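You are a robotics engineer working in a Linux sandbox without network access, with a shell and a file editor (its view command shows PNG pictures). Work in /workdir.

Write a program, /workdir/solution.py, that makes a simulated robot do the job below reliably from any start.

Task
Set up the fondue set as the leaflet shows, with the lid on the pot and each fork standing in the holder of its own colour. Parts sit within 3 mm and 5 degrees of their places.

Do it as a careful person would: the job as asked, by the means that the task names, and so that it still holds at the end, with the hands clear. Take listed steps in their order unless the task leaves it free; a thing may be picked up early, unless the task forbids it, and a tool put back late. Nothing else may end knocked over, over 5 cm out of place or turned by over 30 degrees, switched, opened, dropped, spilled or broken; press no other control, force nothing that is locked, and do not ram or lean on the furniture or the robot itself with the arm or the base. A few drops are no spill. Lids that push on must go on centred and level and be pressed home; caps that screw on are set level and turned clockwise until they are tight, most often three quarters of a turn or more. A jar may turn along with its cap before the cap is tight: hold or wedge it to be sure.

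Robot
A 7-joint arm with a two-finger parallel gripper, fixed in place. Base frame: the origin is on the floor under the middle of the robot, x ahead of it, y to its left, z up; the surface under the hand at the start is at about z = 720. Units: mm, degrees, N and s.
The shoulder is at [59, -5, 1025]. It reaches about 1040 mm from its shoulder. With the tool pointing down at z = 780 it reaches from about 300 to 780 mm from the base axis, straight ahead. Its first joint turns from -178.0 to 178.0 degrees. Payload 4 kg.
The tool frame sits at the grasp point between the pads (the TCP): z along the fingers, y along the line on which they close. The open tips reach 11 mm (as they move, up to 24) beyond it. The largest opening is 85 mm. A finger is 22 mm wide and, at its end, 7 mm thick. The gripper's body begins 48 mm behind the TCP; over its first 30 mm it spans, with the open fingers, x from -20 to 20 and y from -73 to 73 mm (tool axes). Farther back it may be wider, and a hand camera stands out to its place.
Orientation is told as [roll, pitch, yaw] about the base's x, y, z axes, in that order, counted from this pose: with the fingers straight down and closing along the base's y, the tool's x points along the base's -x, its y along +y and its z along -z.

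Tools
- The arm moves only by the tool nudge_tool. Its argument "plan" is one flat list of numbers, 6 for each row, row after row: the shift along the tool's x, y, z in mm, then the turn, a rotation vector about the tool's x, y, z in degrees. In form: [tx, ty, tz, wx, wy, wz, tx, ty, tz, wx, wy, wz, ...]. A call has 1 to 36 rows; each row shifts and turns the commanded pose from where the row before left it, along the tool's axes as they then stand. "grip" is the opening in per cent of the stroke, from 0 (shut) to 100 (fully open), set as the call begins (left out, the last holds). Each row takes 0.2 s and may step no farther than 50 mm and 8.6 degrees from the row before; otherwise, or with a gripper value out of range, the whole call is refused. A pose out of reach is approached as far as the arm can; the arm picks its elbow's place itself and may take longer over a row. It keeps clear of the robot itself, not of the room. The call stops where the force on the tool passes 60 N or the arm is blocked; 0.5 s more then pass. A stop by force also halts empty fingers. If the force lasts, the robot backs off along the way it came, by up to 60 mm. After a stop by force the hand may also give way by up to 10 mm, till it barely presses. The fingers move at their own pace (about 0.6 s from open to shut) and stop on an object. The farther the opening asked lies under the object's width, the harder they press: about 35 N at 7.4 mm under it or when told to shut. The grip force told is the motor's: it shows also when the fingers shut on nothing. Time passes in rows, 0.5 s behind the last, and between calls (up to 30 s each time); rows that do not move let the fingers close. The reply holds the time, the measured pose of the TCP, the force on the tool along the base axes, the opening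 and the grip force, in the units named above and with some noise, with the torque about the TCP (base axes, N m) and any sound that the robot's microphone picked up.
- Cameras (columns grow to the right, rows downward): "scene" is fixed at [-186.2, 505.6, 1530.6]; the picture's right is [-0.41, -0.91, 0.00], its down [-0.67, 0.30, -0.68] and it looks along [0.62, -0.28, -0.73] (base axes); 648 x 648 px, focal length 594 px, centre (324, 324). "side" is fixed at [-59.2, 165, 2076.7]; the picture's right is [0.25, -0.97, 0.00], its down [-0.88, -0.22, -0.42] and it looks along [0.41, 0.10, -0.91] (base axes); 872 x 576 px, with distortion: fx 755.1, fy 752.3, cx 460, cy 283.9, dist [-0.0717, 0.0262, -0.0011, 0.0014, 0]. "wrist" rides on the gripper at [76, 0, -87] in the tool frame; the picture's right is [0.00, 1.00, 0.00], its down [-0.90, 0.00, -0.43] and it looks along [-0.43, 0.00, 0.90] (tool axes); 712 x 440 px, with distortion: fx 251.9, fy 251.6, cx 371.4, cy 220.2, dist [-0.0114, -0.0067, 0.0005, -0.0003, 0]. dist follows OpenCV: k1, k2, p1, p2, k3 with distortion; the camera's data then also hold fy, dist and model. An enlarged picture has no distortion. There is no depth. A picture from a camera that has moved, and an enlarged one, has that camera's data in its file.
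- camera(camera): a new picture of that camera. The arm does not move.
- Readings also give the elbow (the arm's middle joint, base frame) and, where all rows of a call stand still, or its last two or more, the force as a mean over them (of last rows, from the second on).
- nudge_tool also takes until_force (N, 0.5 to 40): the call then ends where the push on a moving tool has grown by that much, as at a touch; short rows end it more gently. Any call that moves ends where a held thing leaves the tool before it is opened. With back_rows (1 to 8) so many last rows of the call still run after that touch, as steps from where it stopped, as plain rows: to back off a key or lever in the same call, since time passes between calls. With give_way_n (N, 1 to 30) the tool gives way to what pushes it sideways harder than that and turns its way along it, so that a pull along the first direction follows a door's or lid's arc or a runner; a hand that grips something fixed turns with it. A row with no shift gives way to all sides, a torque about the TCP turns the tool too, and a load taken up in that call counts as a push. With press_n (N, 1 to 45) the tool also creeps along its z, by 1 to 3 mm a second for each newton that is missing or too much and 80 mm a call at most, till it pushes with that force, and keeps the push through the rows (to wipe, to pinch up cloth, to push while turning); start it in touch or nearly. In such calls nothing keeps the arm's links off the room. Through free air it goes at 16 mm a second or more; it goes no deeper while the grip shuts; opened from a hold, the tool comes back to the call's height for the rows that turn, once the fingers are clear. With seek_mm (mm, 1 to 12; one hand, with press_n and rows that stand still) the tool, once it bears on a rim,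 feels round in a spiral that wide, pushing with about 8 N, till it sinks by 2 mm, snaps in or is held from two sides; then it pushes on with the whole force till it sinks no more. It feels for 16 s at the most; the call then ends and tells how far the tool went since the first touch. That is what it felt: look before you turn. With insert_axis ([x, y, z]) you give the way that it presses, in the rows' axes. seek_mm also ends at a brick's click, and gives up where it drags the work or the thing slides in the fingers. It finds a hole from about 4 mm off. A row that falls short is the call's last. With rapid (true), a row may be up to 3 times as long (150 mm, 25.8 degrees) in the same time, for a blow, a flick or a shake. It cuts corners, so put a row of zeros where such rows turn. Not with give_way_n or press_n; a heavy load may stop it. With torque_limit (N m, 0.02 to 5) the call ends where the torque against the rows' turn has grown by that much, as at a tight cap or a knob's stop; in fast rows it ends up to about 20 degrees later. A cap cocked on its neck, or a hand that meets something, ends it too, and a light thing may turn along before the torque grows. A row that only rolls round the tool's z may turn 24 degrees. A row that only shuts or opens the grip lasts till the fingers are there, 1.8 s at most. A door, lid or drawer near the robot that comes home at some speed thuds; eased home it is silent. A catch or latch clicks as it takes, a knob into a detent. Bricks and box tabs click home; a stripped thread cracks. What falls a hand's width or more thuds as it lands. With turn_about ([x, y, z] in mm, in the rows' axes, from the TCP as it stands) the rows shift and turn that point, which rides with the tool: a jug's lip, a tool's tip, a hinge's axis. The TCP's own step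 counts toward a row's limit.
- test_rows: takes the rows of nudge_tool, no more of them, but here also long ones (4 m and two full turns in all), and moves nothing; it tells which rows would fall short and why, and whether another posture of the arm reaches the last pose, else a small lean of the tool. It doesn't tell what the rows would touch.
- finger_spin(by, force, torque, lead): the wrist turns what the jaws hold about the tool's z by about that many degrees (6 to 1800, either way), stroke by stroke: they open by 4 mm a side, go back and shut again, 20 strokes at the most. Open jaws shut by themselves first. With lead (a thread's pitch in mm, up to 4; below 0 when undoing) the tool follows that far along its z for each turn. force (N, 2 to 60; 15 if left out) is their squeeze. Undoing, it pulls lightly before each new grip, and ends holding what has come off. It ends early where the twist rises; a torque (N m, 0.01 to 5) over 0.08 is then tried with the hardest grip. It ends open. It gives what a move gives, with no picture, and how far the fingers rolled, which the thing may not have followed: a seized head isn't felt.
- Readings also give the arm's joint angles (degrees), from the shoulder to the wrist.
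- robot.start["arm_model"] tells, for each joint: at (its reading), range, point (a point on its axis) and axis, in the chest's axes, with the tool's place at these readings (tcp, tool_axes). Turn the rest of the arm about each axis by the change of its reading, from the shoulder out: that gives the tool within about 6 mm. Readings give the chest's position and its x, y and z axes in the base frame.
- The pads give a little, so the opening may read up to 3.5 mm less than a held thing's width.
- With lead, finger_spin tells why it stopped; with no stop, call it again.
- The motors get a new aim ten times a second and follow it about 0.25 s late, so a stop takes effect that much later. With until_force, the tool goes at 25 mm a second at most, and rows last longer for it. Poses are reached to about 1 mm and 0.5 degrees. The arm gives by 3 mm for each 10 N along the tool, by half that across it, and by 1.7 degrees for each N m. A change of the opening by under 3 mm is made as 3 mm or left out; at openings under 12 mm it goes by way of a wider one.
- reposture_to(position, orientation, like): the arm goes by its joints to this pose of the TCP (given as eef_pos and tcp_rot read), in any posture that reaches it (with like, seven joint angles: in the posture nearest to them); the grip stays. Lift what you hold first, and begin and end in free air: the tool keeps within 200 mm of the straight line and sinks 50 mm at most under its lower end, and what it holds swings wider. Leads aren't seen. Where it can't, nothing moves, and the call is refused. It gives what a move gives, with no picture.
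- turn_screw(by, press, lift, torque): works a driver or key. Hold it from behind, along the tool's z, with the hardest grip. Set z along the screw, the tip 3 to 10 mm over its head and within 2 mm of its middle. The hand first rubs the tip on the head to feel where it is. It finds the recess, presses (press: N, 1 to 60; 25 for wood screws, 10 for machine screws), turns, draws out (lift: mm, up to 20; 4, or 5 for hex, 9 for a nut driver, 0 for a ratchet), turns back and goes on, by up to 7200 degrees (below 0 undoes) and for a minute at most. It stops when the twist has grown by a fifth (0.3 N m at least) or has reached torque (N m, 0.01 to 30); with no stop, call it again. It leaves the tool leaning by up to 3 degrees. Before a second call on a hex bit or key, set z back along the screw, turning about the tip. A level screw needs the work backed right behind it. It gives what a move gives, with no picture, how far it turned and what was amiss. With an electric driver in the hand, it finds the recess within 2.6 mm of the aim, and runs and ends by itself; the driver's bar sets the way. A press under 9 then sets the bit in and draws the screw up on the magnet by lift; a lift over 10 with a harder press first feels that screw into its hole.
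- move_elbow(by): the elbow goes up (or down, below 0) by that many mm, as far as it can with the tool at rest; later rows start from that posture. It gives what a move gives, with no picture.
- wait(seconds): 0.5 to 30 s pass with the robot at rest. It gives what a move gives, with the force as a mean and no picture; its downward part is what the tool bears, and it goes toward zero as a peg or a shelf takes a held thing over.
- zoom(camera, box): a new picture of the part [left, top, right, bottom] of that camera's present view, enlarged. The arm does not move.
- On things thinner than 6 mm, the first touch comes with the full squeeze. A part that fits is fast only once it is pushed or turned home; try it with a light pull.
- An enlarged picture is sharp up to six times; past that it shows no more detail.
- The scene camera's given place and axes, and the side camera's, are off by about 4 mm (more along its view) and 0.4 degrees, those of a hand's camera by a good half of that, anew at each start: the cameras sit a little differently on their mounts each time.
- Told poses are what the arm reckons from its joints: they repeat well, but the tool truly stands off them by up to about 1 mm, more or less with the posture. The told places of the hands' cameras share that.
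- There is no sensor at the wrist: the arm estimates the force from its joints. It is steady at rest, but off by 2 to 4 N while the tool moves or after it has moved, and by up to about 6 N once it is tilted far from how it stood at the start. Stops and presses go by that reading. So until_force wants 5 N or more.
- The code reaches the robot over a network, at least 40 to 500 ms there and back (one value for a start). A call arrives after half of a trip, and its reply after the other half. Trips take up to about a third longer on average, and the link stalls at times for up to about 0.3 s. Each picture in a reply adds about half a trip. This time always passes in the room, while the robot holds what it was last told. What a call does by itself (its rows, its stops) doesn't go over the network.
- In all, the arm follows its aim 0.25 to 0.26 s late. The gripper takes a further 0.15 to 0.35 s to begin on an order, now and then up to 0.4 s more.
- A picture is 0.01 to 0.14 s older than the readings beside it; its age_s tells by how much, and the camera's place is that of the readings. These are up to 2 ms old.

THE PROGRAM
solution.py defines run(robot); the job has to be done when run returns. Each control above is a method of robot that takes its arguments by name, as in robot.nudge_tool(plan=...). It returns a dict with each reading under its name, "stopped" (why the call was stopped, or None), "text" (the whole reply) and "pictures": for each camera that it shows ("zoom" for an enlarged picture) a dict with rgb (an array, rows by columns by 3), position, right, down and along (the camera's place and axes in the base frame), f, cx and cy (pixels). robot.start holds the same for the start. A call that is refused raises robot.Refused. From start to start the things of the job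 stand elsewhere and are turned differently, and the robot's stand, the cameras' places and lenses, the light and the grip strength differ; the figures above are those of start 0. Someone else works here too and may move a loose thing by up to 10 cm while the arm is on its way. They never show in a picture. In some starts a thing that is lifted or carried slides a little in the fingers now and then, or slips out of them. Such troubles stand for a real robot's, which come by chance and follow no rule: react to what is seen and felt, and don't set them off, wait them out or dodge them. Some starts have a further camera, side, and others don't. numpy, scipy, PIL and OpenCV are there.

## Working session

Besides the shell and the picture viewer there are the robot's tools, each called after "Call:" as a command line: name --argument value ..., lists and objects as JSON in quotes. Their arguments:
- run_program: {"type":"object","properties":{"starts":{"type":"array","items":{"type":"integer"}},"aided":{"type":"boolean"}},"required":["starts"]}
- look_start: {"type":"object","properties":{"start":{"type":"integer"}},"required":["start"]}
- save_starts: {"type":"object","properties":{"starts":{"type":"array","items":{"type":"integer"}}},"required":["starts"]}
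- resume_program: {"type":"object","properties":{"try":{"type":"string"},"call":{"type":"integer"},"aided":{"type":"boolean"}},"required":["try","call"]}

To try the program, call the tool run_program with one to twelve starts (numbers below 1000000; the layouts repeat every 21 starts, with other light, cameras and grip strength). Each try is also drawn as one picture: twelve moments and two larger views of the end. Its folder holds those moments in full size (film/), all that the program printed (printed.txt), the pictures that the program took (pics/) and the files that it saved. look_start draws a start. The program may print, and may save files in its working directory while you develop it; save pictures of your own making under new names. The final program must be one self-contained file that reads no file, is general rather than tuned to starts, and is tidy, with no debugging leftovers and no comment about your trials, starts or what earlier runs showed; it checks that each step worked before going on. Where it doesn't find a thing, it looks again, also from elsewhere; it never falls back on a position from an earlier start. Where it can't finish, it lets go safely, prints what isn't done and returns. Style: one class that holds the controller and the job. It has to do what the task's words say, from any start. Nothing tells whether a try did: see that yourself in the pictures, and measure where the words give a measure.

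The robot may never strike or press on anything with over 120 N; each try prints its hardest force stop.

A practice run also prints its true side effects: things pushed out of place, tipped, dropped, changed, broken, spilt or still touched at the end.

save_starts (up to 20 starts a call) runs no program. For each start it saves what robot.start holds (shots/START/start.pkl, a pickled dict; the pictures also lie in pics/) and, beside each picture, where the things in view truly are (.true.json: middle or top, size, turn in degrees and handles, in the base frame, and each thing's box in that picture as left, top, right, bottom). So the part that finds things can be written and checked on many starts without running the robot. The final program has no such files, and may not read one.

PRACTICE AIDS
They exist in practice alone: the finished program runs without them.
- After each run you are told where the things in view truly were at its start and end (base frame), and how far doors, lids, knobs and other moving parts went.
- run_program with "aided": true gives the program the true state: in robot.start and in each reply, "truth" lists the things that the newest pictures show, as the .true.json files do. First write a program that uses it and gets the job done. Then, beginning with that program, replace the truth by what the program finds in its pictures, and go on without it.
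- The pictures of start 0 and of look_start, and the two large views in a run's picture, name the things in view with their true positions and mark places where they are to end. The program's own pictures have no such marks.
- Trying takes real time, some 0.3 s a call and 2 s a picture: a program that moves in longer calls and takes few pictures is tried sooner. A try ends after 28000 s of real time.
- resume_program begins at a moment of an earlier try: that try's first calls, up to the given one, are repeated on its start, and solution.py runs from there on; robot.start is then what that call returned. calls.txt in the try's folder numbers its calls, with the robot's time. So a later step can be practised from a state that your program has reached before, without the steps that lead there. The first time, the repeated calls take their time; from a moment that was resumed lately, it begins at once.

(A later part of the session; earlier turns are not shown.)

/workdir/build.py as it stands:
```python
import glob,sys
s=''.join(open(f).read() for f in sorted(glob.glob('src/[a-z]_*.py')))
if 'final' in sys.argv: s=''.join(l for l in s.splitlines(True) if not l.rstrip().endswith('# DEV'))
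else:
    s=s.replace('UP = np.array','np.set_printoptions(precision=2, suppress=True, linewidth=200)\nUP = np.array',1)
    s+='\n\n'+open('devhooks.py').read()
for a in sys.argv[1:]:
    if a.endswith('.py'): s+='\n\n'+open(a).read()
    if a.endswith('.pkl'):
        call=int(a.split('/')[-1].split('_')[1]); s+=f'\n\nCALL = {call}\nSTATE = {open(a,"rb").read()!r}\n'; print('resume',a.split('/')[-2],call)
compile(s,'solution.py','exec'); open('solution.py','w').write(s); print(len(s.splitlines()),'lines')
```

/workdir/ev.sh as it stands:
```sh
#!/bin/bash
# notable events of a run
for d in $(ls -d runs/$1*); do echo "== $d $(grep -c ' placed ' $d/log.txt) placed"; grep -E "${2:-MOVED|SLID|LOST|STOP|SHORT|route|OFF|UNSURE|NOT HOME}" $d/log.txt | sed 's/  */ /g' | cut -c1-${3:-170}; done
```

Call:
run_program --starts '[149,150,151,152,153,154,155,156,157,158,159,160]'

```text
start 149: the program ran to its end; ended at 641 s after 326 calls; force stops 0; side effects: none; picture: runs/046_start149/film.png
truly, at the start (base frame, mm): fondue stand base middle [534.0, 248.0, 749.0], turned -43.0 degrees; burner cup middle [357.0, 165.0, 734.0], turned -132.0 degrees; fuel tin middle [420.0, 117.0, 738.0], turned -38.0 degrees; flame collar middle [450.0, 40.0, 728.0], turned -139.0 degrees; bowed leg middle [491.0, 570.0, 781.0], turned 43.0 degrees; bowed leg middle [527.0, 532.0, 781.0], turned 43.0 degrees; bowed leg middle [563.0, 494.0, 781.0], turned 43.0 degrees; pot ring middle [397.0, 458.0, 725.0], turned -47.0 degrees; fondue pot middle [798.0, 126.0, 751.0], turned -37.0 degrees; pot lid middle [686.0, -20.0, 740.0], turned -64.0 degrees; red fondue fork middle [288.0, 337.0, 808.0], turned -43.0 degrees; yellow fondue fork middle [227.0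, 334.0, 808.0], turned -43.0 degrees; green fondue fork middle [319.0, 308.0, 808.0], turned -43.0 degrees; blue fondue fork middle [258.0, 305.0, 808.0], turned -43.0 degrees; white fondue fork middle [289.0, 276.0, 808.0], turned -43.0 degrees; orange fondue fork middle [256.0, 366.0, 808.0], turned -43.0 degrees
truly, at the end (base frame, mm): fondue stand base middle [534.0, 248.0, 749.0], turned -43.0 degrees; burner cup middle [533.0, 248.0, 743.0], turned -87.0 degrees; fuel tin middle [533.0, 247.0, 751.0], turned 24.0 degrees; flame collar middle [533.0, 247.0, 765.0], turned -98.0 degrees; bowed leg middle [485.0, 196.0, 778.0], turned -133.0 degrees; bowed leg middle [513.0, 316.0, 778.0], turned 107.0 degrees; bowed leg middle [603.0, 231.0, 778.0], turned -13.0 degrees; pot ring middle [528.0, 242.0, 819.0], turned -43.0 degrees; fondue pot middle [534.0, 248.0, 849.0], turned 46.0 degrees; pot lid middle [535.0, 248.0, 894.0], turned -32.0 degrees; red fondue fork middle [459.0, 321.0, 811.0], turned 2.0 degrees; yellow fondue fork middle [436.0, 280.0, 811.0], turned -163.0 degrees; green fondue fork middle [432.0, 236.0, 811.0], turned -133.0 degrees; blue fondue fork middle [531.0, 145.0, 812.0], turned 62.0 degrees; white fondue fork middle [575.0, 153.0, 811.0], turned -84.0 degrees; orange fondue fork middle [608.0, 178.0, 811.0], turned -101.0 degrees
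The fondue set is set up.

start 150: the program ran to its end; ended at 636 s after 307 calls; force stops 0; side effects: none; picture: runs/046_start150/film.png
truly, at the start (base frame, mm): fondue stand base middle [479.0, 316.0, 749.0], turned -45.0 degrees; burner cup middle [277.0, 271.0, 734.0], turned 41.0 degrees; fuel tin middle [347.0, 201.0, 738.0], turned -62.0 degrees; flame collar middle [423.0, 109.0, 728.0], turned -172.0 degrees; bowed leg middle [475.0, 590.0, 781.0], turned 39.0 degrees; bowed leg middle [507.0, 550.0, 781.0], turned 39.0 degrees; bowed leg middle [540.0, 509.0, 781.0], turned 39.0 degrees; pot ring middle [342.0, 484.0, 725.0], turned -23.0 degrees; fondue pot middle [746.0, 219.0, 751.0], turned 172.0 degrees; pot lid middle [609.0, 45.0, 740.0], turned 94.0 degrees; red fondue fork middle [245.0, 398.0, 808.0], turned -54.0 degrees; yellow fondue fork middle [184.0, 407.0, 808.0], turned -54.0 degrees; green fondue fork middle [270.0, 364.0, 808.0], turned -54.0 degrees; blue fondue fork middle [210.0, 372.0, 808.0], turned -54.0 degrees; white fondue fork middle [235.0, 338.0, 808.0], turned -54.0 degrees; orange fondue fork middle [219.0, 433.0, 808.0], turned -54.0 degrees
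truly, at the end (base frame, mm): fondue stand base middle [479.0, 316.0, 749.0], turned -45.0 degrees; burner cup middle [479.0, 316.0, 743.0], turned 41.0 degrees; fuel tin middle [478.0, 316.0, 751.0], turned -47.0 degrees; flame collar middle [478.0, 317.0, 765.0], turned -165.0 degrees; bowed leg middle [429.0, 266.0, 778.0], turned -135.0 degrees; bowed leg middle [460.0, 385.0, 778.0], turned 105.0 degrees; bowed leg middle [548.0, 298.0, 778.0], turned -15.0 degrees; pot ring middle [473.0, 310.0, 819.0], turned -45.0 degrees; fondue pot middle [479.0, 317.0, 849.0], turned -136.0 degrees; pot lid middle [480.0, 317.0, 894.0], turned 125.0 degrees; red fondue fork middle [406.0, 388.0, 811.0], turned 180.0 degrees; yellow fondue fork middle [386.0, 353.0, 811.0], turned -45.0 degrees; green fondue fork middle [381.0, 309.0, 812.0], turned -135.0 degrees; blue fondue fork middle [470.0, 218.0, 812.0], turned -135.0 degrees; white fondue fork middle [514.0, 221.0, 811.0], turned 120.0 degrees; orange fondue fork middle [551.0, 241.0, 812.0], turned -90.0 degrees
The fondue set is set up.

start 151: the program ran to its end; ended at 668 s after 314 calls; force stops 0; side effects: none; picture: runs/046_start151/film.png
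truly, at the start (base frame, mm): fondue stand base middle [534.0, 342.0, 749.0], turned -46.0 degrees; burner cup middle [310.0, 299.0, 734.0], turned -54.0 degrees; fuel tin middle [396.0, 210.0, 738.0], turned -13.0 degrees; flame collar middle [474.0, 166.0, 728.0], turned -42.0 degrees; bowed leg middle [501.0, 658.0, 781.0], turned 42.0 degrees; bowed leg middle [536.0, 619.0, 781.0], turned 42.0 degrees; bowed leg middle [571.0, 581.0, 781.0], turned 42.0 degrees; pot ring middle [378.0, 519.0, 725.0], turned -23.0 degrees; fondue pot middle [773.0, 173.0, 751.0], turned -143.0 degrees; pot lid middle [590.0, 56.0, 740.0], turned -14.0 degrees; red fondue fork middle [256.0, 462.0, 808.0], turned -44.0 degrees; yellow fondue fork middle [194.0, 461.0, 808.0], turned -44.0 degrees; green fondue fork middle [286.0, 432.0, 808.0], turned -44.0 degrees; blue fondue fork middle [225.0, 431.0, 808.0], turned -44.0 degrees; white fondue fork middle [256.0, 401.0, 808.0], turned -44.0 degrees; orange fondue fork middle [225.0, 492.0, 808.0], turned -44.0 degrees
truly, at the end (base frame, mm): fondue stand base middle [534.0, 342.0, 749.0], turned -46.0 degrees; burner cup middle [535.0, 343.0, 743.0], turned -56.0 degrees; fuel tin middle [535.0, 342.0, 751.0], turned 76.0 degrees; flame collar middle [535.0, 342.0, 765.0], turned -47.0 degrees; bowed leg middle [483.0, 293.0, 778.0], turned -136.0 degrees; bowed leg middle [518.0, 411.0, 778.0], turned 104.0 degrees; bowed leg middle [603.0, 322.0, 778.0], turned -17.0 degrees; pot ring middle [528.0, 336.0, 819.0], turned -46.0 degrees; fondue pot middle [535.0, 342.0, 849.0], turned -137.0 degrees; pot lid middle [535.0, 343.0, 894.0], turned 14.0 degrees; red fondue fork middle [464.0, 416.0, 811.0], turned 179.0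 degrees; yellow fondue fork middle [440.0, 380.0, 811.0], turned 133.0 degrees; green fondue fork middle [435.0, 333.0, 811.0], turned -136.0 degrees; blue fondue fork middle [526.0, 243.0, 812.0], turned -137.0 degrees; white fondue fork middle [563.0, 244.0, 811.0], turned -77.0 degrees; orange fondue fork middle [604.0, 269.0, 811.0], turned -91.0 degrees
The fondue set is set up.

start 152: the program ran to its end; ended at 671 s after 306 calls; force stops 0; side effects: none; picture: runs/046_start152/film.png
truly, at the start (base frame, mm): fondue stand base middle [546.0, 202.0, 749.0], turned -45.0 degrees; burner cup middle [366.0, 140.0, 734.0], turned -49.0 degrees; fuel tin middle [406.0, 84.0, 738.0], turned 48.0 degrees; flame collar middle [470.0, 4.0, 728.0], turned -74.0 degrees; bowed leg middle [439.0, 551.0, 781.0], turned 55.0 degrees; bowed leg middle [482.0, 522.0, 781.0], turned 55.0 degrees; bowed leg middle [525.0, 493.0, 781.0], turned 55.0 degrees; pot ring middle [375.0, 387.0, 725.0], turned -20.0 degrees; fondue pot middle [761.0, 91.0, 751.0], turned -51.0 degrees; pot lid middle [640.0, -96.0, 740.0], turned 155.0 degrees; red fondue fork middle [260.0, 291.0, 808.0], turned -26.0 degrees; yellow fondue fork middle [202.0, 271.0, 808.0], turned -26.0 degrees; green fondue fork middle [298.0, 272.0, 808.0], turned -26.0 degrees; blue fondue fork middle [240.0, 252.0, 808.0], turned -26.0 degrees; white fondue fork middle [279.0, 233.0, 808.0], turned -26.0 degrees; orange fondue fork middle [221.0, 310.0, 808.0], turned -26.0 degrees
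truly, at the end (base frame, mm): fondue stand base middle [546.0, 202.0, 749.0], turned -45.0 degrees; burner cup middle [547.0, 202.0, 743.0], turned -123.0 degrees; fuel tin middle [546.0, 203.0, 751.0], turned 49.0 degrees; flame collar middle [546.0, 202.0, 765.0], turned -45.0 degrees; bowed leg middle [496.0, 152.0, 778.0], turned -135.0 degrees; bowed leg middle [527.0, 271.0, 778.0], turned 105.0 degrees; bowed leg middle [615.0, 184.0, 778.0], turned -15.0 degrees; pot ring middle [540.0, 197.0, 819.0], turned -45.0 degrees; fondue pot middle [546.0, 203.0, 849.0], turned 45.0 degrees; pot lid middle [547.0, 203.0, 894.0], turned -174.0 degrees; red fondue fork middle [477.0, 274.0, 811.0], turned 90.0 degrees; yellow fondue fork middle [451.0, 238.0, 812.0], turned -30.0 degrees; green fondue fork middle [447.0, 195.0, 812.0], turned -135.0 degrees; blue fondue fork middle [541.0, 100.0, 812.0], turned 57.0 degrees; white fondue fork middle [583.0, 110.0, 812.0], turned 90.0 degrees; orange fondue fork middle [617.0, 131.0, 811.0], turned -90.0 degrees
The fondue set is set up.

start 153: the program ran to its end; ended at 560 s after 305 calls; force stops 0; side effects: none; picture: runs/046_start153/film.png
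truly, at the start (base frame, mm): fondue stand base middle [471.0, 225.0, 749.0], turned -42.0 degrees; burner cup middle [265.0, 183.0, 734.0], turned -67.0 degrees; fuel tin middle [346.0, 108.0, 738.0], turned -20.0 degrees; flame collar middle [419.0, 33.0, 728.0], turned -46.0 degrees; bowed leg middle [413.0, 568.0, 781.0], turned 42.0 degrees; bowed leg middle [447.0, 529.0, 781.0], turned 42.0 degrees; bowed leg middle [482.0, 490.0, 781.0], turned 42.0 degrees; pot ring middle [342.0, 413.0, 725.0], turned -23.0 degrees; fondue pot middle [703.0, 118.0, 751.0], turned 121.0 degrees; pot lid middle [573.0, -21.0, 740.0], turned -56.0 degrees; red fondue fork middle [254.0, 338.0, 808.0], turned -45.0 degrees; yellow fondue fork middle [192.0, 338.0, 808.0], turned -45.0 degrees; green fondue fork middle [284.0, 308.0, 808.0], turned -45.0 degrees; blue fondue fork middle [222.0, 307.0, 808.0], turned -45.0 degrees; white fondue fork middle [253.0, 277.0, 808.0], turned -45.0 degrees; orange fondue fork middle [223.0, 369.0, 808.0], turned -45.0 degrees
truly, at the end (base frame, mm): fondue stand base middle [471.0, 225.0, 749.0], turned -42.0 degrees; burner cup middle [472.0, 225.0, 743.0], turned -65.0 degrees; fuel tin middle [471.0, 225.0, 751.0], turned -48.0 degrees; flame collar middle [471.0, 224.0, 765.0], turned -13.0 degrees; bowed leg middle [423.0, 172.0, 778.0], turned -132.0 degrees; bowed leg middle [450.0, 293.0, 778.0], turned 108.0 degrees; bowed leg middle [541.0, 209.0, 778.0], turned -12.0 degrees; pot ring middle [465.0, 218.0, 819.0], turned -43.0 degrees; fondue pot middle [471.0, 225.0, 849.0], turned -133.0 degrees; pot lid middle [470.0, 224.0, 894.0], turned -24.0 degrees; red fondue fork middle [399.0, 293.0, 812.0], turned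 -178.0 degrees; yellow fondue fork middle [376.0, 258.0, 812.0], turned -118.0 degrees; green fondue fork middle [373.0, 208.0, 811.0], turned -133.0 degrees; blue fondue fork middle [467.0, 123.0, 811.0], turned 62.0 degrees; white fondue fork middle [509.0, 134.0, 812.0], turned 91.0 degrees; orange fondue fork middle [550.0, 154.0, 811.0], turned -102.0 degrees
The fondue set is set up.

start 154: the program ran to its end; ended at 637 s after 317 calls; force stops 0; side effects: none; picture: runs/046_start154/film.png
truly, at the start (base frame, mm): fondue stand base middle [479.0, 316.0, 749.0], turned -45.0 degrees; burner cup middle [289.0, 244.0, 734.0], turned -52.0 degrees; fuel tin middle [376.0, 135.0, 738.0], turned 142.0 degrees; flame collar middle [436.0, 83.0, 728.0], turned -126.0 degrees; bowed leg middle [454.0, 616.0, 781.0], turned 50.0 degrees; bowed leg middle [494.0, 583.0, 781.0], turned 50.0 degrees; bowed leg middle [534.0, 550.0, 781.0], turned 50.0 degrees; pot ring middle [344.0, 486.0, 725.0], turned -28.0 degrees; fondue pot middle [720.0, 216.0, 751.0], turned -64.0 degrees; pot lid middle [569.0, 119.0, 740.0], turned -46.0 degrees; red fondue fork middle [234.0, 403.0, 808.0], turned -52.0 degrees; yellow fondue fork middle [173.0, 410.0, 808.0], turned -52.0 degrees; green fondue fork middle [260.0, 369.0, 808.0], turned -52.0 degrees; blue fondue fork middle [199.0, 376.0, 808.0], turned -52.0 degrees; white fondue fork middle [225.0, 342.0, 808.0], turned -52.0 degrees; orange fondue fork middle [207.0, 437.0, 808.0], turned -52.0 degrees
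truly, at the end (base frame, mm): fondue stand base middle [479.0, 316.0, 749.0], turned -45.0 degrees; burner cup middle [480.0, 316.0, 743.0], turned -112.0 degrees; fuel tin middle [480.0, 316.0, 751.0], turned 172.0 degrees; flame collar middle [479.0, 316.0, 765.0], turned -105.0 degrees; bowed leg middle [429.0, 266.0, 778.0], turned -135.0 degrees; bowed leg middle [460.0, 385.0, 778.0], turned 105.0 degrees; bowed leg middle [548.0, 298.0, 778.0], turned -15.0 degrees; pot ring middle [473.0, 310.0, 819.0], turned -45.0 degrees; fondue pot middle [479.0, 316.0, 849.0], turned 45.0 degrees; pot lid middle [480.0, 316.0, 894.0], turned -32.0 degrees; red fondue fork middle [407.0, 389.0, 811.0], turned 180.0 degrees; yellow fondue fork middle [383.0, 351.0, 812.0], turned -60.0 degrees; green fondue fork middle [378.0, 310.0, 812.0], turned 45.0 degrees; blue fondue fork middle [473.0, 213.0, 812.0], turned 60.0 degrees; white fondue fork middle [517.0, 222.0, 811.0], turned 117.0 degrees; orange fondue fork middle [551.0, 245.0, 811.0], turned -90.0 degrees
The fondue set is set up.

start 155: the program ran to its end; ended at 623 s after 322 calls; force stops 0; side effects: none; picture: runs/046_start155/film.png
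truly, at the start (base frame, mm): fondue stand base middle [514.0, 281.0, 749.0], turned -45.0 degrees; burner cup middle [309.0, 237.0, 734.0], turned -43.0 degrees; fuel tin middle [383.0, 158.0, 738.0], turned -165.0 degrees; flame collar middle [473.0, 68.0, 728.0], turned -71.0 degrees; bowed leg middle [472.0, 595.0, 781.0], turned 47.0 degrees; bowed leg middle [510.0, 559.0, 781.0], turned 47.0 degrees; bowed leg middle [548.0, 523.0, 781.0], turned 47.0 degrees; pot ring middle [378.0, 448.0, 725.0], turned -23.0 degrees; fondue pot middle [811.0, 166.0, 751.0], turned 124.0 degrees; pot lid middle [706.0, -20.0, 740.0], turned 172.0 degrees; red fondue fork middle [248.0, 355.0, 808.0], turned -28.0 degrees; yellow fondue fork middle [190.0, 336.0, 808.0], turned -28.0 degrees; green fondue fork middle [286.0, 335.0, 808.0], turned -28.0 degrees; blue fondue fork middle [228.0, 316.0, 808.0], turned -28.0 degrees; white fondue fork middle [265.0, 296.0, 808.0], turned -28.0 degrees; orange fondue fork middle [210.0, 375.0, 808.0], turned -28.0 degrees
truly, at the end (base frame, mm): fondue stand base middle [514.0, 281.0, 749.0], turned -45.0 degrees; burner cup middle [514.0, 281.0, 743.0], turned -27.0 degrees; fuel tin middle [514.0, 282.0, 751.0], turned -116.0 degrees; flame collar middle [514.0, 282.0, 765.0], turned 45.0 degrees; bowed leg middle [464.0, 230.0, 778.0], turned -135.0 degrees; bowed leg middle [495.0, 350.0, 778.0], turned 105.0 degrees; bowed leg middle [583.0, 262.0, 778.0], turned -15.0 degrees; pot ring middle [508.0, 275.0, 819.0], turned -45.0 degrees; fondue pot middle [515.0, 281.0, 849.0], turned -136.0 degrees; pot lid middle [515.0, 282.0, 894.0], turned -159.0 degrees; red fondue fork middle [445.0, 353.0, 812.0], turned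 0.0 degrees; yellow fondue fork middle [418.0, 315.0, 811.0], turned -16.0 degrees; green fondue fork middle [412.0, 272.0, 811.0], turned -135.0 degrees; blue fondue fork middle [509.0, 181.0, 812.0], turned 59.0 degrees; white fondue fork middle [550.0, 189.0, 812.0], turned 105.0 degrees; orange fondue fork middle [583.0, 207.0, 812.0], turned -90.0 degrees
The fondue set is set up.

start 156: the program ran to its end; ended at 657 s after 308 calls; force stops 0; side effects: none; picture: runs/046_start156/film.png
truly, at the start (base frame, mm): fondue stand base middle [488.0, 374.0, 749.0], turned -45.0 degrees; burner cup middle [243.0, 278.0, 734.0], turned 26.0 degrees; fuel tin middle [356.0, 252.0, 738.0], turned -80.0 degrees; flame collar middle [414.0, 197.0, 728.0], turned -61.0 degrees; bowed leg middle [374.0, 683.0, 781.0], turned 50.0 degrees; bowed leg middle [415.0, 650.0, 781.0], turned 50.0 degrees; bowed leg middle [455.0, 617.0, 781.0], turned 50.0 degrees; pot ring middle [305.0, 530.0, 725.0], turned -20.0 degrees; fondue pot middle [771.0, 196.0, 751.0], turned -122.0 degrees; pot lid middle [553.0, 125.0, 740.0], turned -47.0 degrees; red fondue fork middle [218.0, 444.0, 808.0], turned -45.0 degrees; yellow fondue fork middle [157.0, 444.0, 808.0], turned -45.0 degrees; green fondue fork middle [248.0, 414.0, 808.0], turned -45.0 degrees; blue fondue fork middle [187.0, 413.0, 808.0], turned -45.0 degrees; white fondue fork middle [217.0, 383.0, 808.0], turned -45.0 degrees; orange fondue fork middle [188.0, 475.0, 808.0], turned -45.0 degrees
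truly, at the end (base frame, mm): fondue stand base middle [488.0, 374.0, 749.0], turned -45.0 degrees; burner cup middle [489.0, 375.0, 743.0], turned 11.0 degrees; fuel tin middle [488.0, 374.0, 751.0], turned -36.0 degrees; flame collar middle [488.0, 374.0, 765.0], turned -46.0 degrees; bowed leg middle [437.0, 324.0, 778.0], turned -135.0 degrees; bowed leg middle [470.0, 443.0, 778.0], turned 105.0 degrees; bowed leg middle [557.0, 355.0, 778.0], turned -15.0 degrees; pot ring middle [482.0, 368.0, 819.0], turned -45.0 degrees; fondue pot middle [488.0, 375.0, 849.0], turned -135.0 degrees; pot lid middle [488.0, 375.0, 894.0], turned -17.0 degrees; red fondue fork middle [416.0, 451.0, 811.0], turned -1.0 degrees; yellow fondue fork middle [389.0, 410.0, 812.0], turned -1.0 degrees; green fondue fork middle [386.0, 366.0, 811.0], turned -135.0 degrees; blue fondue fork middle [476.0, 270.0, 811.0], turned -45.0 degrees; white fondue fork middle [522.0, 275.0, 812.0], turned 120.0 degrees; orange fondue fork middle [560.0, 299.0, 812.0], turned -90.0 degrees
The fondue set is set up.

start 157: the program ran to its end; ended at 550 s after 311 calls; force stops 0; side effects: none; picture: runs/046_start157/film.png
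truly, at the start (base frame, mm): fondue stand base middle [587.0, 205.0, 749.0], turned -47.0 degrees; burner cup middle [355.0, 152.0, 734.0], turned -160.0 degrees; fuel tin middle [437.0, 81.0, 738.0], turned 177.0 degrees; flame collar middle [694.0, 344.0, 728.0], turned 78.0 degrees; bowed leg middle [539.0, 528.0, 781.0], turned 41.0 degrees; bowed leg middle [573.0, 489.0, 781.0], turned 41.0 degrees; bowed leg middle [608.0, 450.0, 781.0], turned 41.0 degrees; pot ring middle [448.0, 385.0, 725.0], turned -19.0 degrees; fondue pot middle [810.0, 64.0, 751.0], turned 177.0 degrees; pot lid middle [647.0, -54.0, 740.0], turned 38.0 degrees; red fondue fork middle [360.0, 303.0, 808.0], turned -45.0 degrees; yellow fondue fork middle [298.0, 302.0, 808.0], turned -45.0 degrees; green fondue fork middle [390.0, 272.0, 808.0], turned -45.0 degrees; blue fondue fork middle [328.0, 272.0, 808.0], turned -45.0 degrees; white fondue fork middle [359.0, 242.0, 808.0], turned -45.0 degrees; orange fondue fork middle [329.0, 333.0, 808.0], turned -45.0 degrees
truly, at the end (base frame, mm): fondue stand base middle [587.0, 205.0, 749.0], turned -47.0 degrees; burner cup middle [587.0, 205.0, 743.0], turned -148.0 degrees; fuel tin middle [586.0, 205.0, 751.0], turned 115.0 degrees; flame collar middle [586.0, 205.0, 765.0], turned 73.0 degrees; bowed leg middle [534.0, 156.0, 778.0], turned -137.0 degrees; bowed leg middle [571.0, 274.0, 778.0], turned 103.0 degrees; bowed leg middle [655.0, 183.0, 778.0], turned -17.0 degrees; pot ring middle [580.0, 199.0, 819.0], turned -47.0 degrees; fondue pot middle [588.0, 205.0, 849.0], turned -138.0 degrees; pot lid middle [588.0, 206.0, 894.0], turned 66.0 degrees; red fondue fork middle [520.0, 280.0, 812.0], turned 177.0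 degrees; yellow fondue fork middle [491.0, 240.0, 812.0], turned -62.0 degrees; green fondue fork middle [481.0, 198.0, 812.0], turned 27.0 degrees; blue fondue fork middle [575.0, 101.0, 812.0], turned -138.0 degrees; white fondue fork middle [618.0, 107.0, 811.0], turned 87.0 degrees; orange fondue fork middle [659.0, 130.0, 811.0], turned -92.0 degrees
The fondue set is set up.

start 158: the program ran to its end; ended at 552 s after 309 calls; force stops 0; side effects: none; picture: runs/046_start158/film.png
truly, at the start (base frame, mm): fondue stand base middle [585.0, 210.0, 749.0], turned -45.0 degrees; burner cup middle [404.0, 148.0, 734.0], turned 41.0 degrees; fuel tin middle [313.0, 186.0, 738.0], turned 128.0 degrees; flame collar middle [509.0, 40.0, 728.0], turned -45.0 degrees; bowed leg middle [557.0, 502.0, 781.0], turned 53.0 degrees; bowed leg middle [599.0, 470.0, 781.0], turned 53.0 degrees; bowed leg middle [640.0, 439.0, 781.0], turned 53.0 degrees; pot ring middle [448.0, 377.0, 725.0], turned -23.0 degrees; fondue pot middle [861.0, 93.0, 751.0], turned -172.0 degrees; pot lid middle [681.0, -93.0, 740.0], turned -2.0 degrees; red fondue fork middle [351.0, 300.0, 808.0], turned -38.0 degrees; yellow fondue fork middle [290.0, 292.0, 808.0], turned -38.0 degrees; green fondue fork middle [385.0, 273.0, 808.0], turned -38.0 degrees; blue fondue fork middle [324.0, 265.0, 808.0], turned -38.0 degrees; white fondue fork middle [357.0, 239.0, 808.0], turned -38.0 degrees; orange fondue fork middle [317.0, 326.0, 808.0], turned -38.0 degrees
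truly, at the end (base frame, mm): fondue stand base middle [585.0, 210.0, 749.0], turned -45.0 degrees; burner cup middle [585.0, 210.0, 743.0], turned 26.0 degrees; fuel tin middle [586.0, 211.0, 751.0], turned -22.0 degrees; flame collar middle [586.0, 211.0, 765.0], turned -45.0 degrees; bowed leg middle [534.0, 159.0, 778.0], turned -135.0 degrees; bowed leg middle [566.0, 279.0, 778.0], turned 105.0 degrees; bowed leg middle [654.0, 192.0, 778.0], turned -15.0 degrees; pot ring middle [578.0, 204.0, 819.0], turned -45.0 degrees; fondue pot middle [586.0, 210.0, 849.0], turned -135.0 degrees; pot lid middle [585.0, 210.0, 894.0], turned 28.0 degrees; red fondue fork middle [509.0, 282.0, 811.0], turned 88.0 degrees; yellow fondue fork middle [488.0, 244.0, 811.0], turned -16.0 degrees; green fondue fork middle [486.0, 200.0, 812.0], turned -153.0 degrees; blue fondue fork middle [575.0, 108.0, 811.0], turned -133.0 degrees; white fondue fork middle [623.0, 115.0, 812.0], turned -79.0 degrees; orange fondue fork middle [657.0, 138.0, 811.0], turned -91.0 degrees
The fondue set is set up.

start 159: the program ran to its end; ended at 699 s after 325 calls; force stops 0; side effects: none; picture: runs/046_start159/film.png
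truly, at the start (base frame, mm): fondue stand base middle [566.0, 233.0, 749.0], turned -45.0 degrees; burner cup middle [344.0, 203.0, 734.0], turned 133.0 degrees; fuel tin middle [415.0, 140.0, 738.0], turned -67.0 degrees; flame collar middle [496.0, 51.0, 728.0], turned 57.0 degrees; bowed leg middle [553.0, 534.0, 781.0], turned 41.0 degrees; bowed leg middle [587.0, 495.0, 781.0], turned 41.0 degrees; bowed leg middle [621.0, 456.0, 781.0], turned 41.0 degrees; pot ring middle [408.0, 423.0, 725.0], turned -25.0 degrees; fondue pot middle [791.0, 132.0, 751.0], turned -119.0 degrees; pot lid middle [656.0, -33.0, 740.0], turned 111.0 degrees; red fondue fork middle [314.0, 340.0, 808.0], turned -48.0 degrees; yellow fondue fork middle [253.0, 342.0, 808.0], turned -48.0 degrees; green fondue fork middle [343.0, 308.0, 808.0], turned -48.0 degrees; blue fondue fork middle [281.0, 310.0, 808.0], turned -48.0 degrees; white fondue fork middle [310.0, 278.0, 808.0], turned -48.0 degrees; orange fondue fork middle [285.0, 372.0, 808.0], turned -48.0 degrees
truly, at the end (base frame, mm): fondue stand base middle [566.0, 233.0, 749.0], turned -45.0 degrees; burner cup middle [567.0, 233.0, 743.0], turned 148.0 degrees; fuel tin middle [567.0, 233.0, 751.0], turned -38.0 degrees; flame collar middle [567.0, 232.0, 765.0], turned 105.0 degrees; bowed leg middle [516.0, 183.0, 778.0], turned -135.0 degrees; bowed leg middle [549.0, 302.0, 778.0], turned 105.0 degrees; bowed leg middle [635.0, 214.0, 778.0], turned -15.0 degrees; pot ring middle [561.0, 227.0, 819.0], turned -46.0 degrees; fondue pot middle [568.0, 233.0, 849.0], turned -135.0 degrees; pot lid middle [567.0, 233.0, 894.0], turned 140.0 degrees; red fondue fork middle [498.0, 304.0, 812.0], turned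 -1.0 degrees; yellow fondue fork middle [469.0, 270.0, 812.0], turned 150.0 degrees; green fondue fork middle [468.0, 222.0, 811.0], turned -136.0 degrees; blue fondue fork middle [554.0, 133.0, 811.0], turned 59.0 degrees; white fondue fork middle [604.0, 136.0, 812.0], turned 119.0 degrees; orange fondue fork middle [638.0, 160.0, 811.0], turned -46.0 degrees
The fondue set is set up.

start 160: the program ran to its end; ended at 600 s after 316 calls; force stops 0; side effects: none; picture: runs/046_start160/film.png
truly, at the start (base frame, mm): fondue stand base middle [508.0, 378.0, 749.0], turned -46.0 degrees; burner cup middle [212.0, 375.0, 734.0], turned -145.0 degrees; fuel tin middle [324.0, 330.0, 738.0], turned -69.0 degrees; flame collar middle [445.0, 193.0, 728.0], turned -72.0 degrees; bowed leg middle [435.0, 697.0, 781.0], turned 42.0 degrees; bowed leg middle [470.0, 658.0, 781.0], turned 42.0 degrees; bowed leg middle [505.0, 620.0, 781.0], turned 42.0 degrees; pot ring middle [335.0, 566.0, 725.0], turned -47.0 degrees; fondue pot middle [762.0, 207.0, 751.0], turned 7.0 degrees; pot lid middle [551.0, 105.0, 740.0], turned 47.0 degrees; red fondue fork middle [254.0, 480.0, 808.0], turned -45.0 degrees; yellow fondue fork middle [192.0, 479.0, 808.0], turned -45.0 degrees; green fondue fork middle [284.0, 449.0, 808.0], turned -45.0 degrees; blue fondue fork middle [222.0, 449.0, 808.0], turned -45.0 degrees; white fondue fork middle [253.0, 418.0, 808.0], turned -45.0 degrees; orange fondue fork middle [223.0, 510.0, 808.0], turned -45.0 degrees
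truly, at the end (base frame, mm): fondue stand base middle [508.0, 378.0, 749.0], turned -46.0 degrees; burner cup middle [509.0, 378.0, 743.0], turned 108.0 degrees; fuel tin middle [509.0, 378.0, 751.0], turned -85.0 degrees; flame collar middle [509.0, 379.0, 765.0], turned -76.0 degrees; bowed leg middle [457.0, 329.0, 778.0], turned -136.0 degrees; bowed leg middle [491.0, 448.0, 778.0], turned 104.0 degrees; bowed leg middle [577.0, 359.0, 778.0], turned -16.0 degrees; pot ring middle [502.0, 372.0, 819.0], turned -46.0 degrees; fondue pot middle [509.0, 379.0, 849.0], turned 44.0 degrees; pot lid middle [508.0, 378.0, 894.0], turned 75.0 degrees; red fondue fork middle [436.0, 455.0, 811.0], turned 13.0 degrees; yellow fondue fork middle [413.0, 414.0, 812.0], turned -92.0 degrees; green fondue fork middle [404.0, 369.0, 812.0], turned -136.0 degrees; blue fondue fork middle [498.0, 276.0, 811.0], turned -136.0 degrees; white fondue fork middle [543.0, 281.0, 812.0], turned 120.0 degrees; orange fondue fork middle [579.0, 304.0, 811.0], turned -90.0 degrees
The fondue set is set up.
```

```bash
cd /workdir && ./ev.sh 046 "NOT HOME|LOST|UNSEATED|ASTRAY|TIGHT|SHORT|SLID|STOPPED" 150; python3 build.py final; awk 'length>120' solution.py; grep -nE "DEV|self\.log|self\.draw|truly|pickle|open\(|checkpoint|truth" solution.py; grep -n "^class \|^import\|^from" solution.py; python3 -m pyflakes solution.py 2>&1 | head
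```

```text
== runs/046_start149 15 placed
 105.8 #42 hold SLID [ 0.38 -0.2 -1.98 0.11 0.66 0.01] foot [ 0.76 -0.26 -2.02] [0.39 0.45 0.45 0.45 0.45 0.13 0.13] 54.1
 532.1 #273 LOST orange fork [248.1 359. 931. ]
 557.7 #286 UNSEATED orange fork [-344.55 200.96 -2.28 -6.87 2.97 -1.75] 
== runs/046_start150 15 placed
== runs/046_start151 15 placed
 123.5 #48 hold SLID [ 0.93 -0.85 -2.41 -0.17 0.54 -0.02] foot [ 1.23 -0.76 -2.41] [0.46 0.53 0.53 0.53 0.53 0.12 0.12] 53.2
 224.6 #101 hold SLID [ 2.33 -1.06 -3.7 -0.07 -1.95 0.08] foot [-0.61 -1.02 -5.19] [0.42 0.53 0.53 0.51 0.44 0.3 0.29] 10.0
== runs/046_start152 15 placed
== runs/046_start153 15 placed
 222.4 #118 hold SLID [ 0.25 0.22 -1.42 0.23 -2.11 -0.49] foot [-2.85 -0.2 -1.06] [0.44 0.54 0.53 0.53 0.35 0.36 0.34] 9.9
 260.3 #137 hold SLID [ 0.26 0.22 -1.33 0.24 -2.28 -0.23] foot [-3.09 -0.18 -0.88] [0.47 0.6 0.6 0.6 0.33 0.36 0.35] 9.9
== runs/046_start154 15 placed
== runs/046_start155 15 placed
 100.9 #41 hold SLID [-0.18 -0.28 -0.74 -0.16 1.8 0.11] foot [ 0.87 -0.19 -0.84] [0.48 0.51 0.51 0.54 0.54 0.13 0.11] 53.7
 106.8 #45 hold SLID [ 2.25 -0.23 4.45 -0.2 0.07 0.1 ] foot [ 2.29 -0.11 4.45] [0.16 0.57 0.57 0.57 0.56 0.16 0.2 ] 53.2
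 220.9 #112 LOST second leg [514.9 563.7 850.2]
 253.0 #125 UNSEATED second leg [200.58 -57.04 3.66 2.51 4.58 -57.8 ] 
== runs/046_start156 15 placed
== runs/046_start157 15 placed
 277.8 #154 hold SLID [-0.47 1.69 2.42 3.97 -0.1 -0.36] foot [-0.1 -0.18 6.95] [0.36 0.37 0.72 0.71 0.71 0.26 0.17] 31.8
== runs/046_start158 15 placed
 281.7 #152 hold SLID [-0.25 2.11 2.61 5.12 0.01 -0.35] foot [ 0.14 -0.37 8.42] [0.35 0.37 0.71 0.71 0.41 0.28 0.23] 31.9
 306.3 #166 hold SLID [-0.34 0.33 0.71 -2.87 2.16 -4.27] foot [-2.79 3.93 4.18] [0.27 0.71 0.72 0.71 0.71 0.29 0.25] 4.8
 314.8 #170 hold SLID [-0.3 0.27 0.84 -2.89 2.12 -4.3 ] foot [-2.82 3.9 4.33] [0.25 0.65 0.69 0.68 0.68 0.26 0.19] 4.8
== runs/046_start159 15 placed
 666.8 #309 NOT HOME
== runs/046_start160 15 placed
 114.0 #46 hold SLID [-0.01 0.24 -0.4 0.05 1.97 -0.06] foot [ 1.14 0.21 -0.52] [0.52 0.59 0.59 0.59 0.22 0.21 0.21] 54.0
 275.3 #136 hold SLID [ 2.08 0.27 2.04 -0.05 -4.65 -0.26] foot [-3.36 0.22 3.97] [0.51 0.66 0.65 0.64 0.5 0.38 0.32] 10.1
 377.5 #192 NOT HOME
 382.1 #197 hold SLID [ 0.3 0.27 3.97 -0.06 -0.3 0. ] foot [0.06 0.32 3.97] [0.31 0.69 0.69 0.69 0.69 0.15 0.15] 29.6
1643 lines
7:from contextlib import suppress
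8:from functools import lru_cache
9:from itertools import product
10:from types import SimpleNamespace
12:import cv2
13:import numpy as np
14:from numpy.linalg import inv, norm
15:from scipy.ndimage import label
16:from scipy.optimize import least_squares, linear_sum_assignment
17:from scipy.spatial import ConvexHull, cKDTree
18:from scipy.spatial.transform import Rotation
950:class FondueSetter:
python3.13: No module named pyflakes
```

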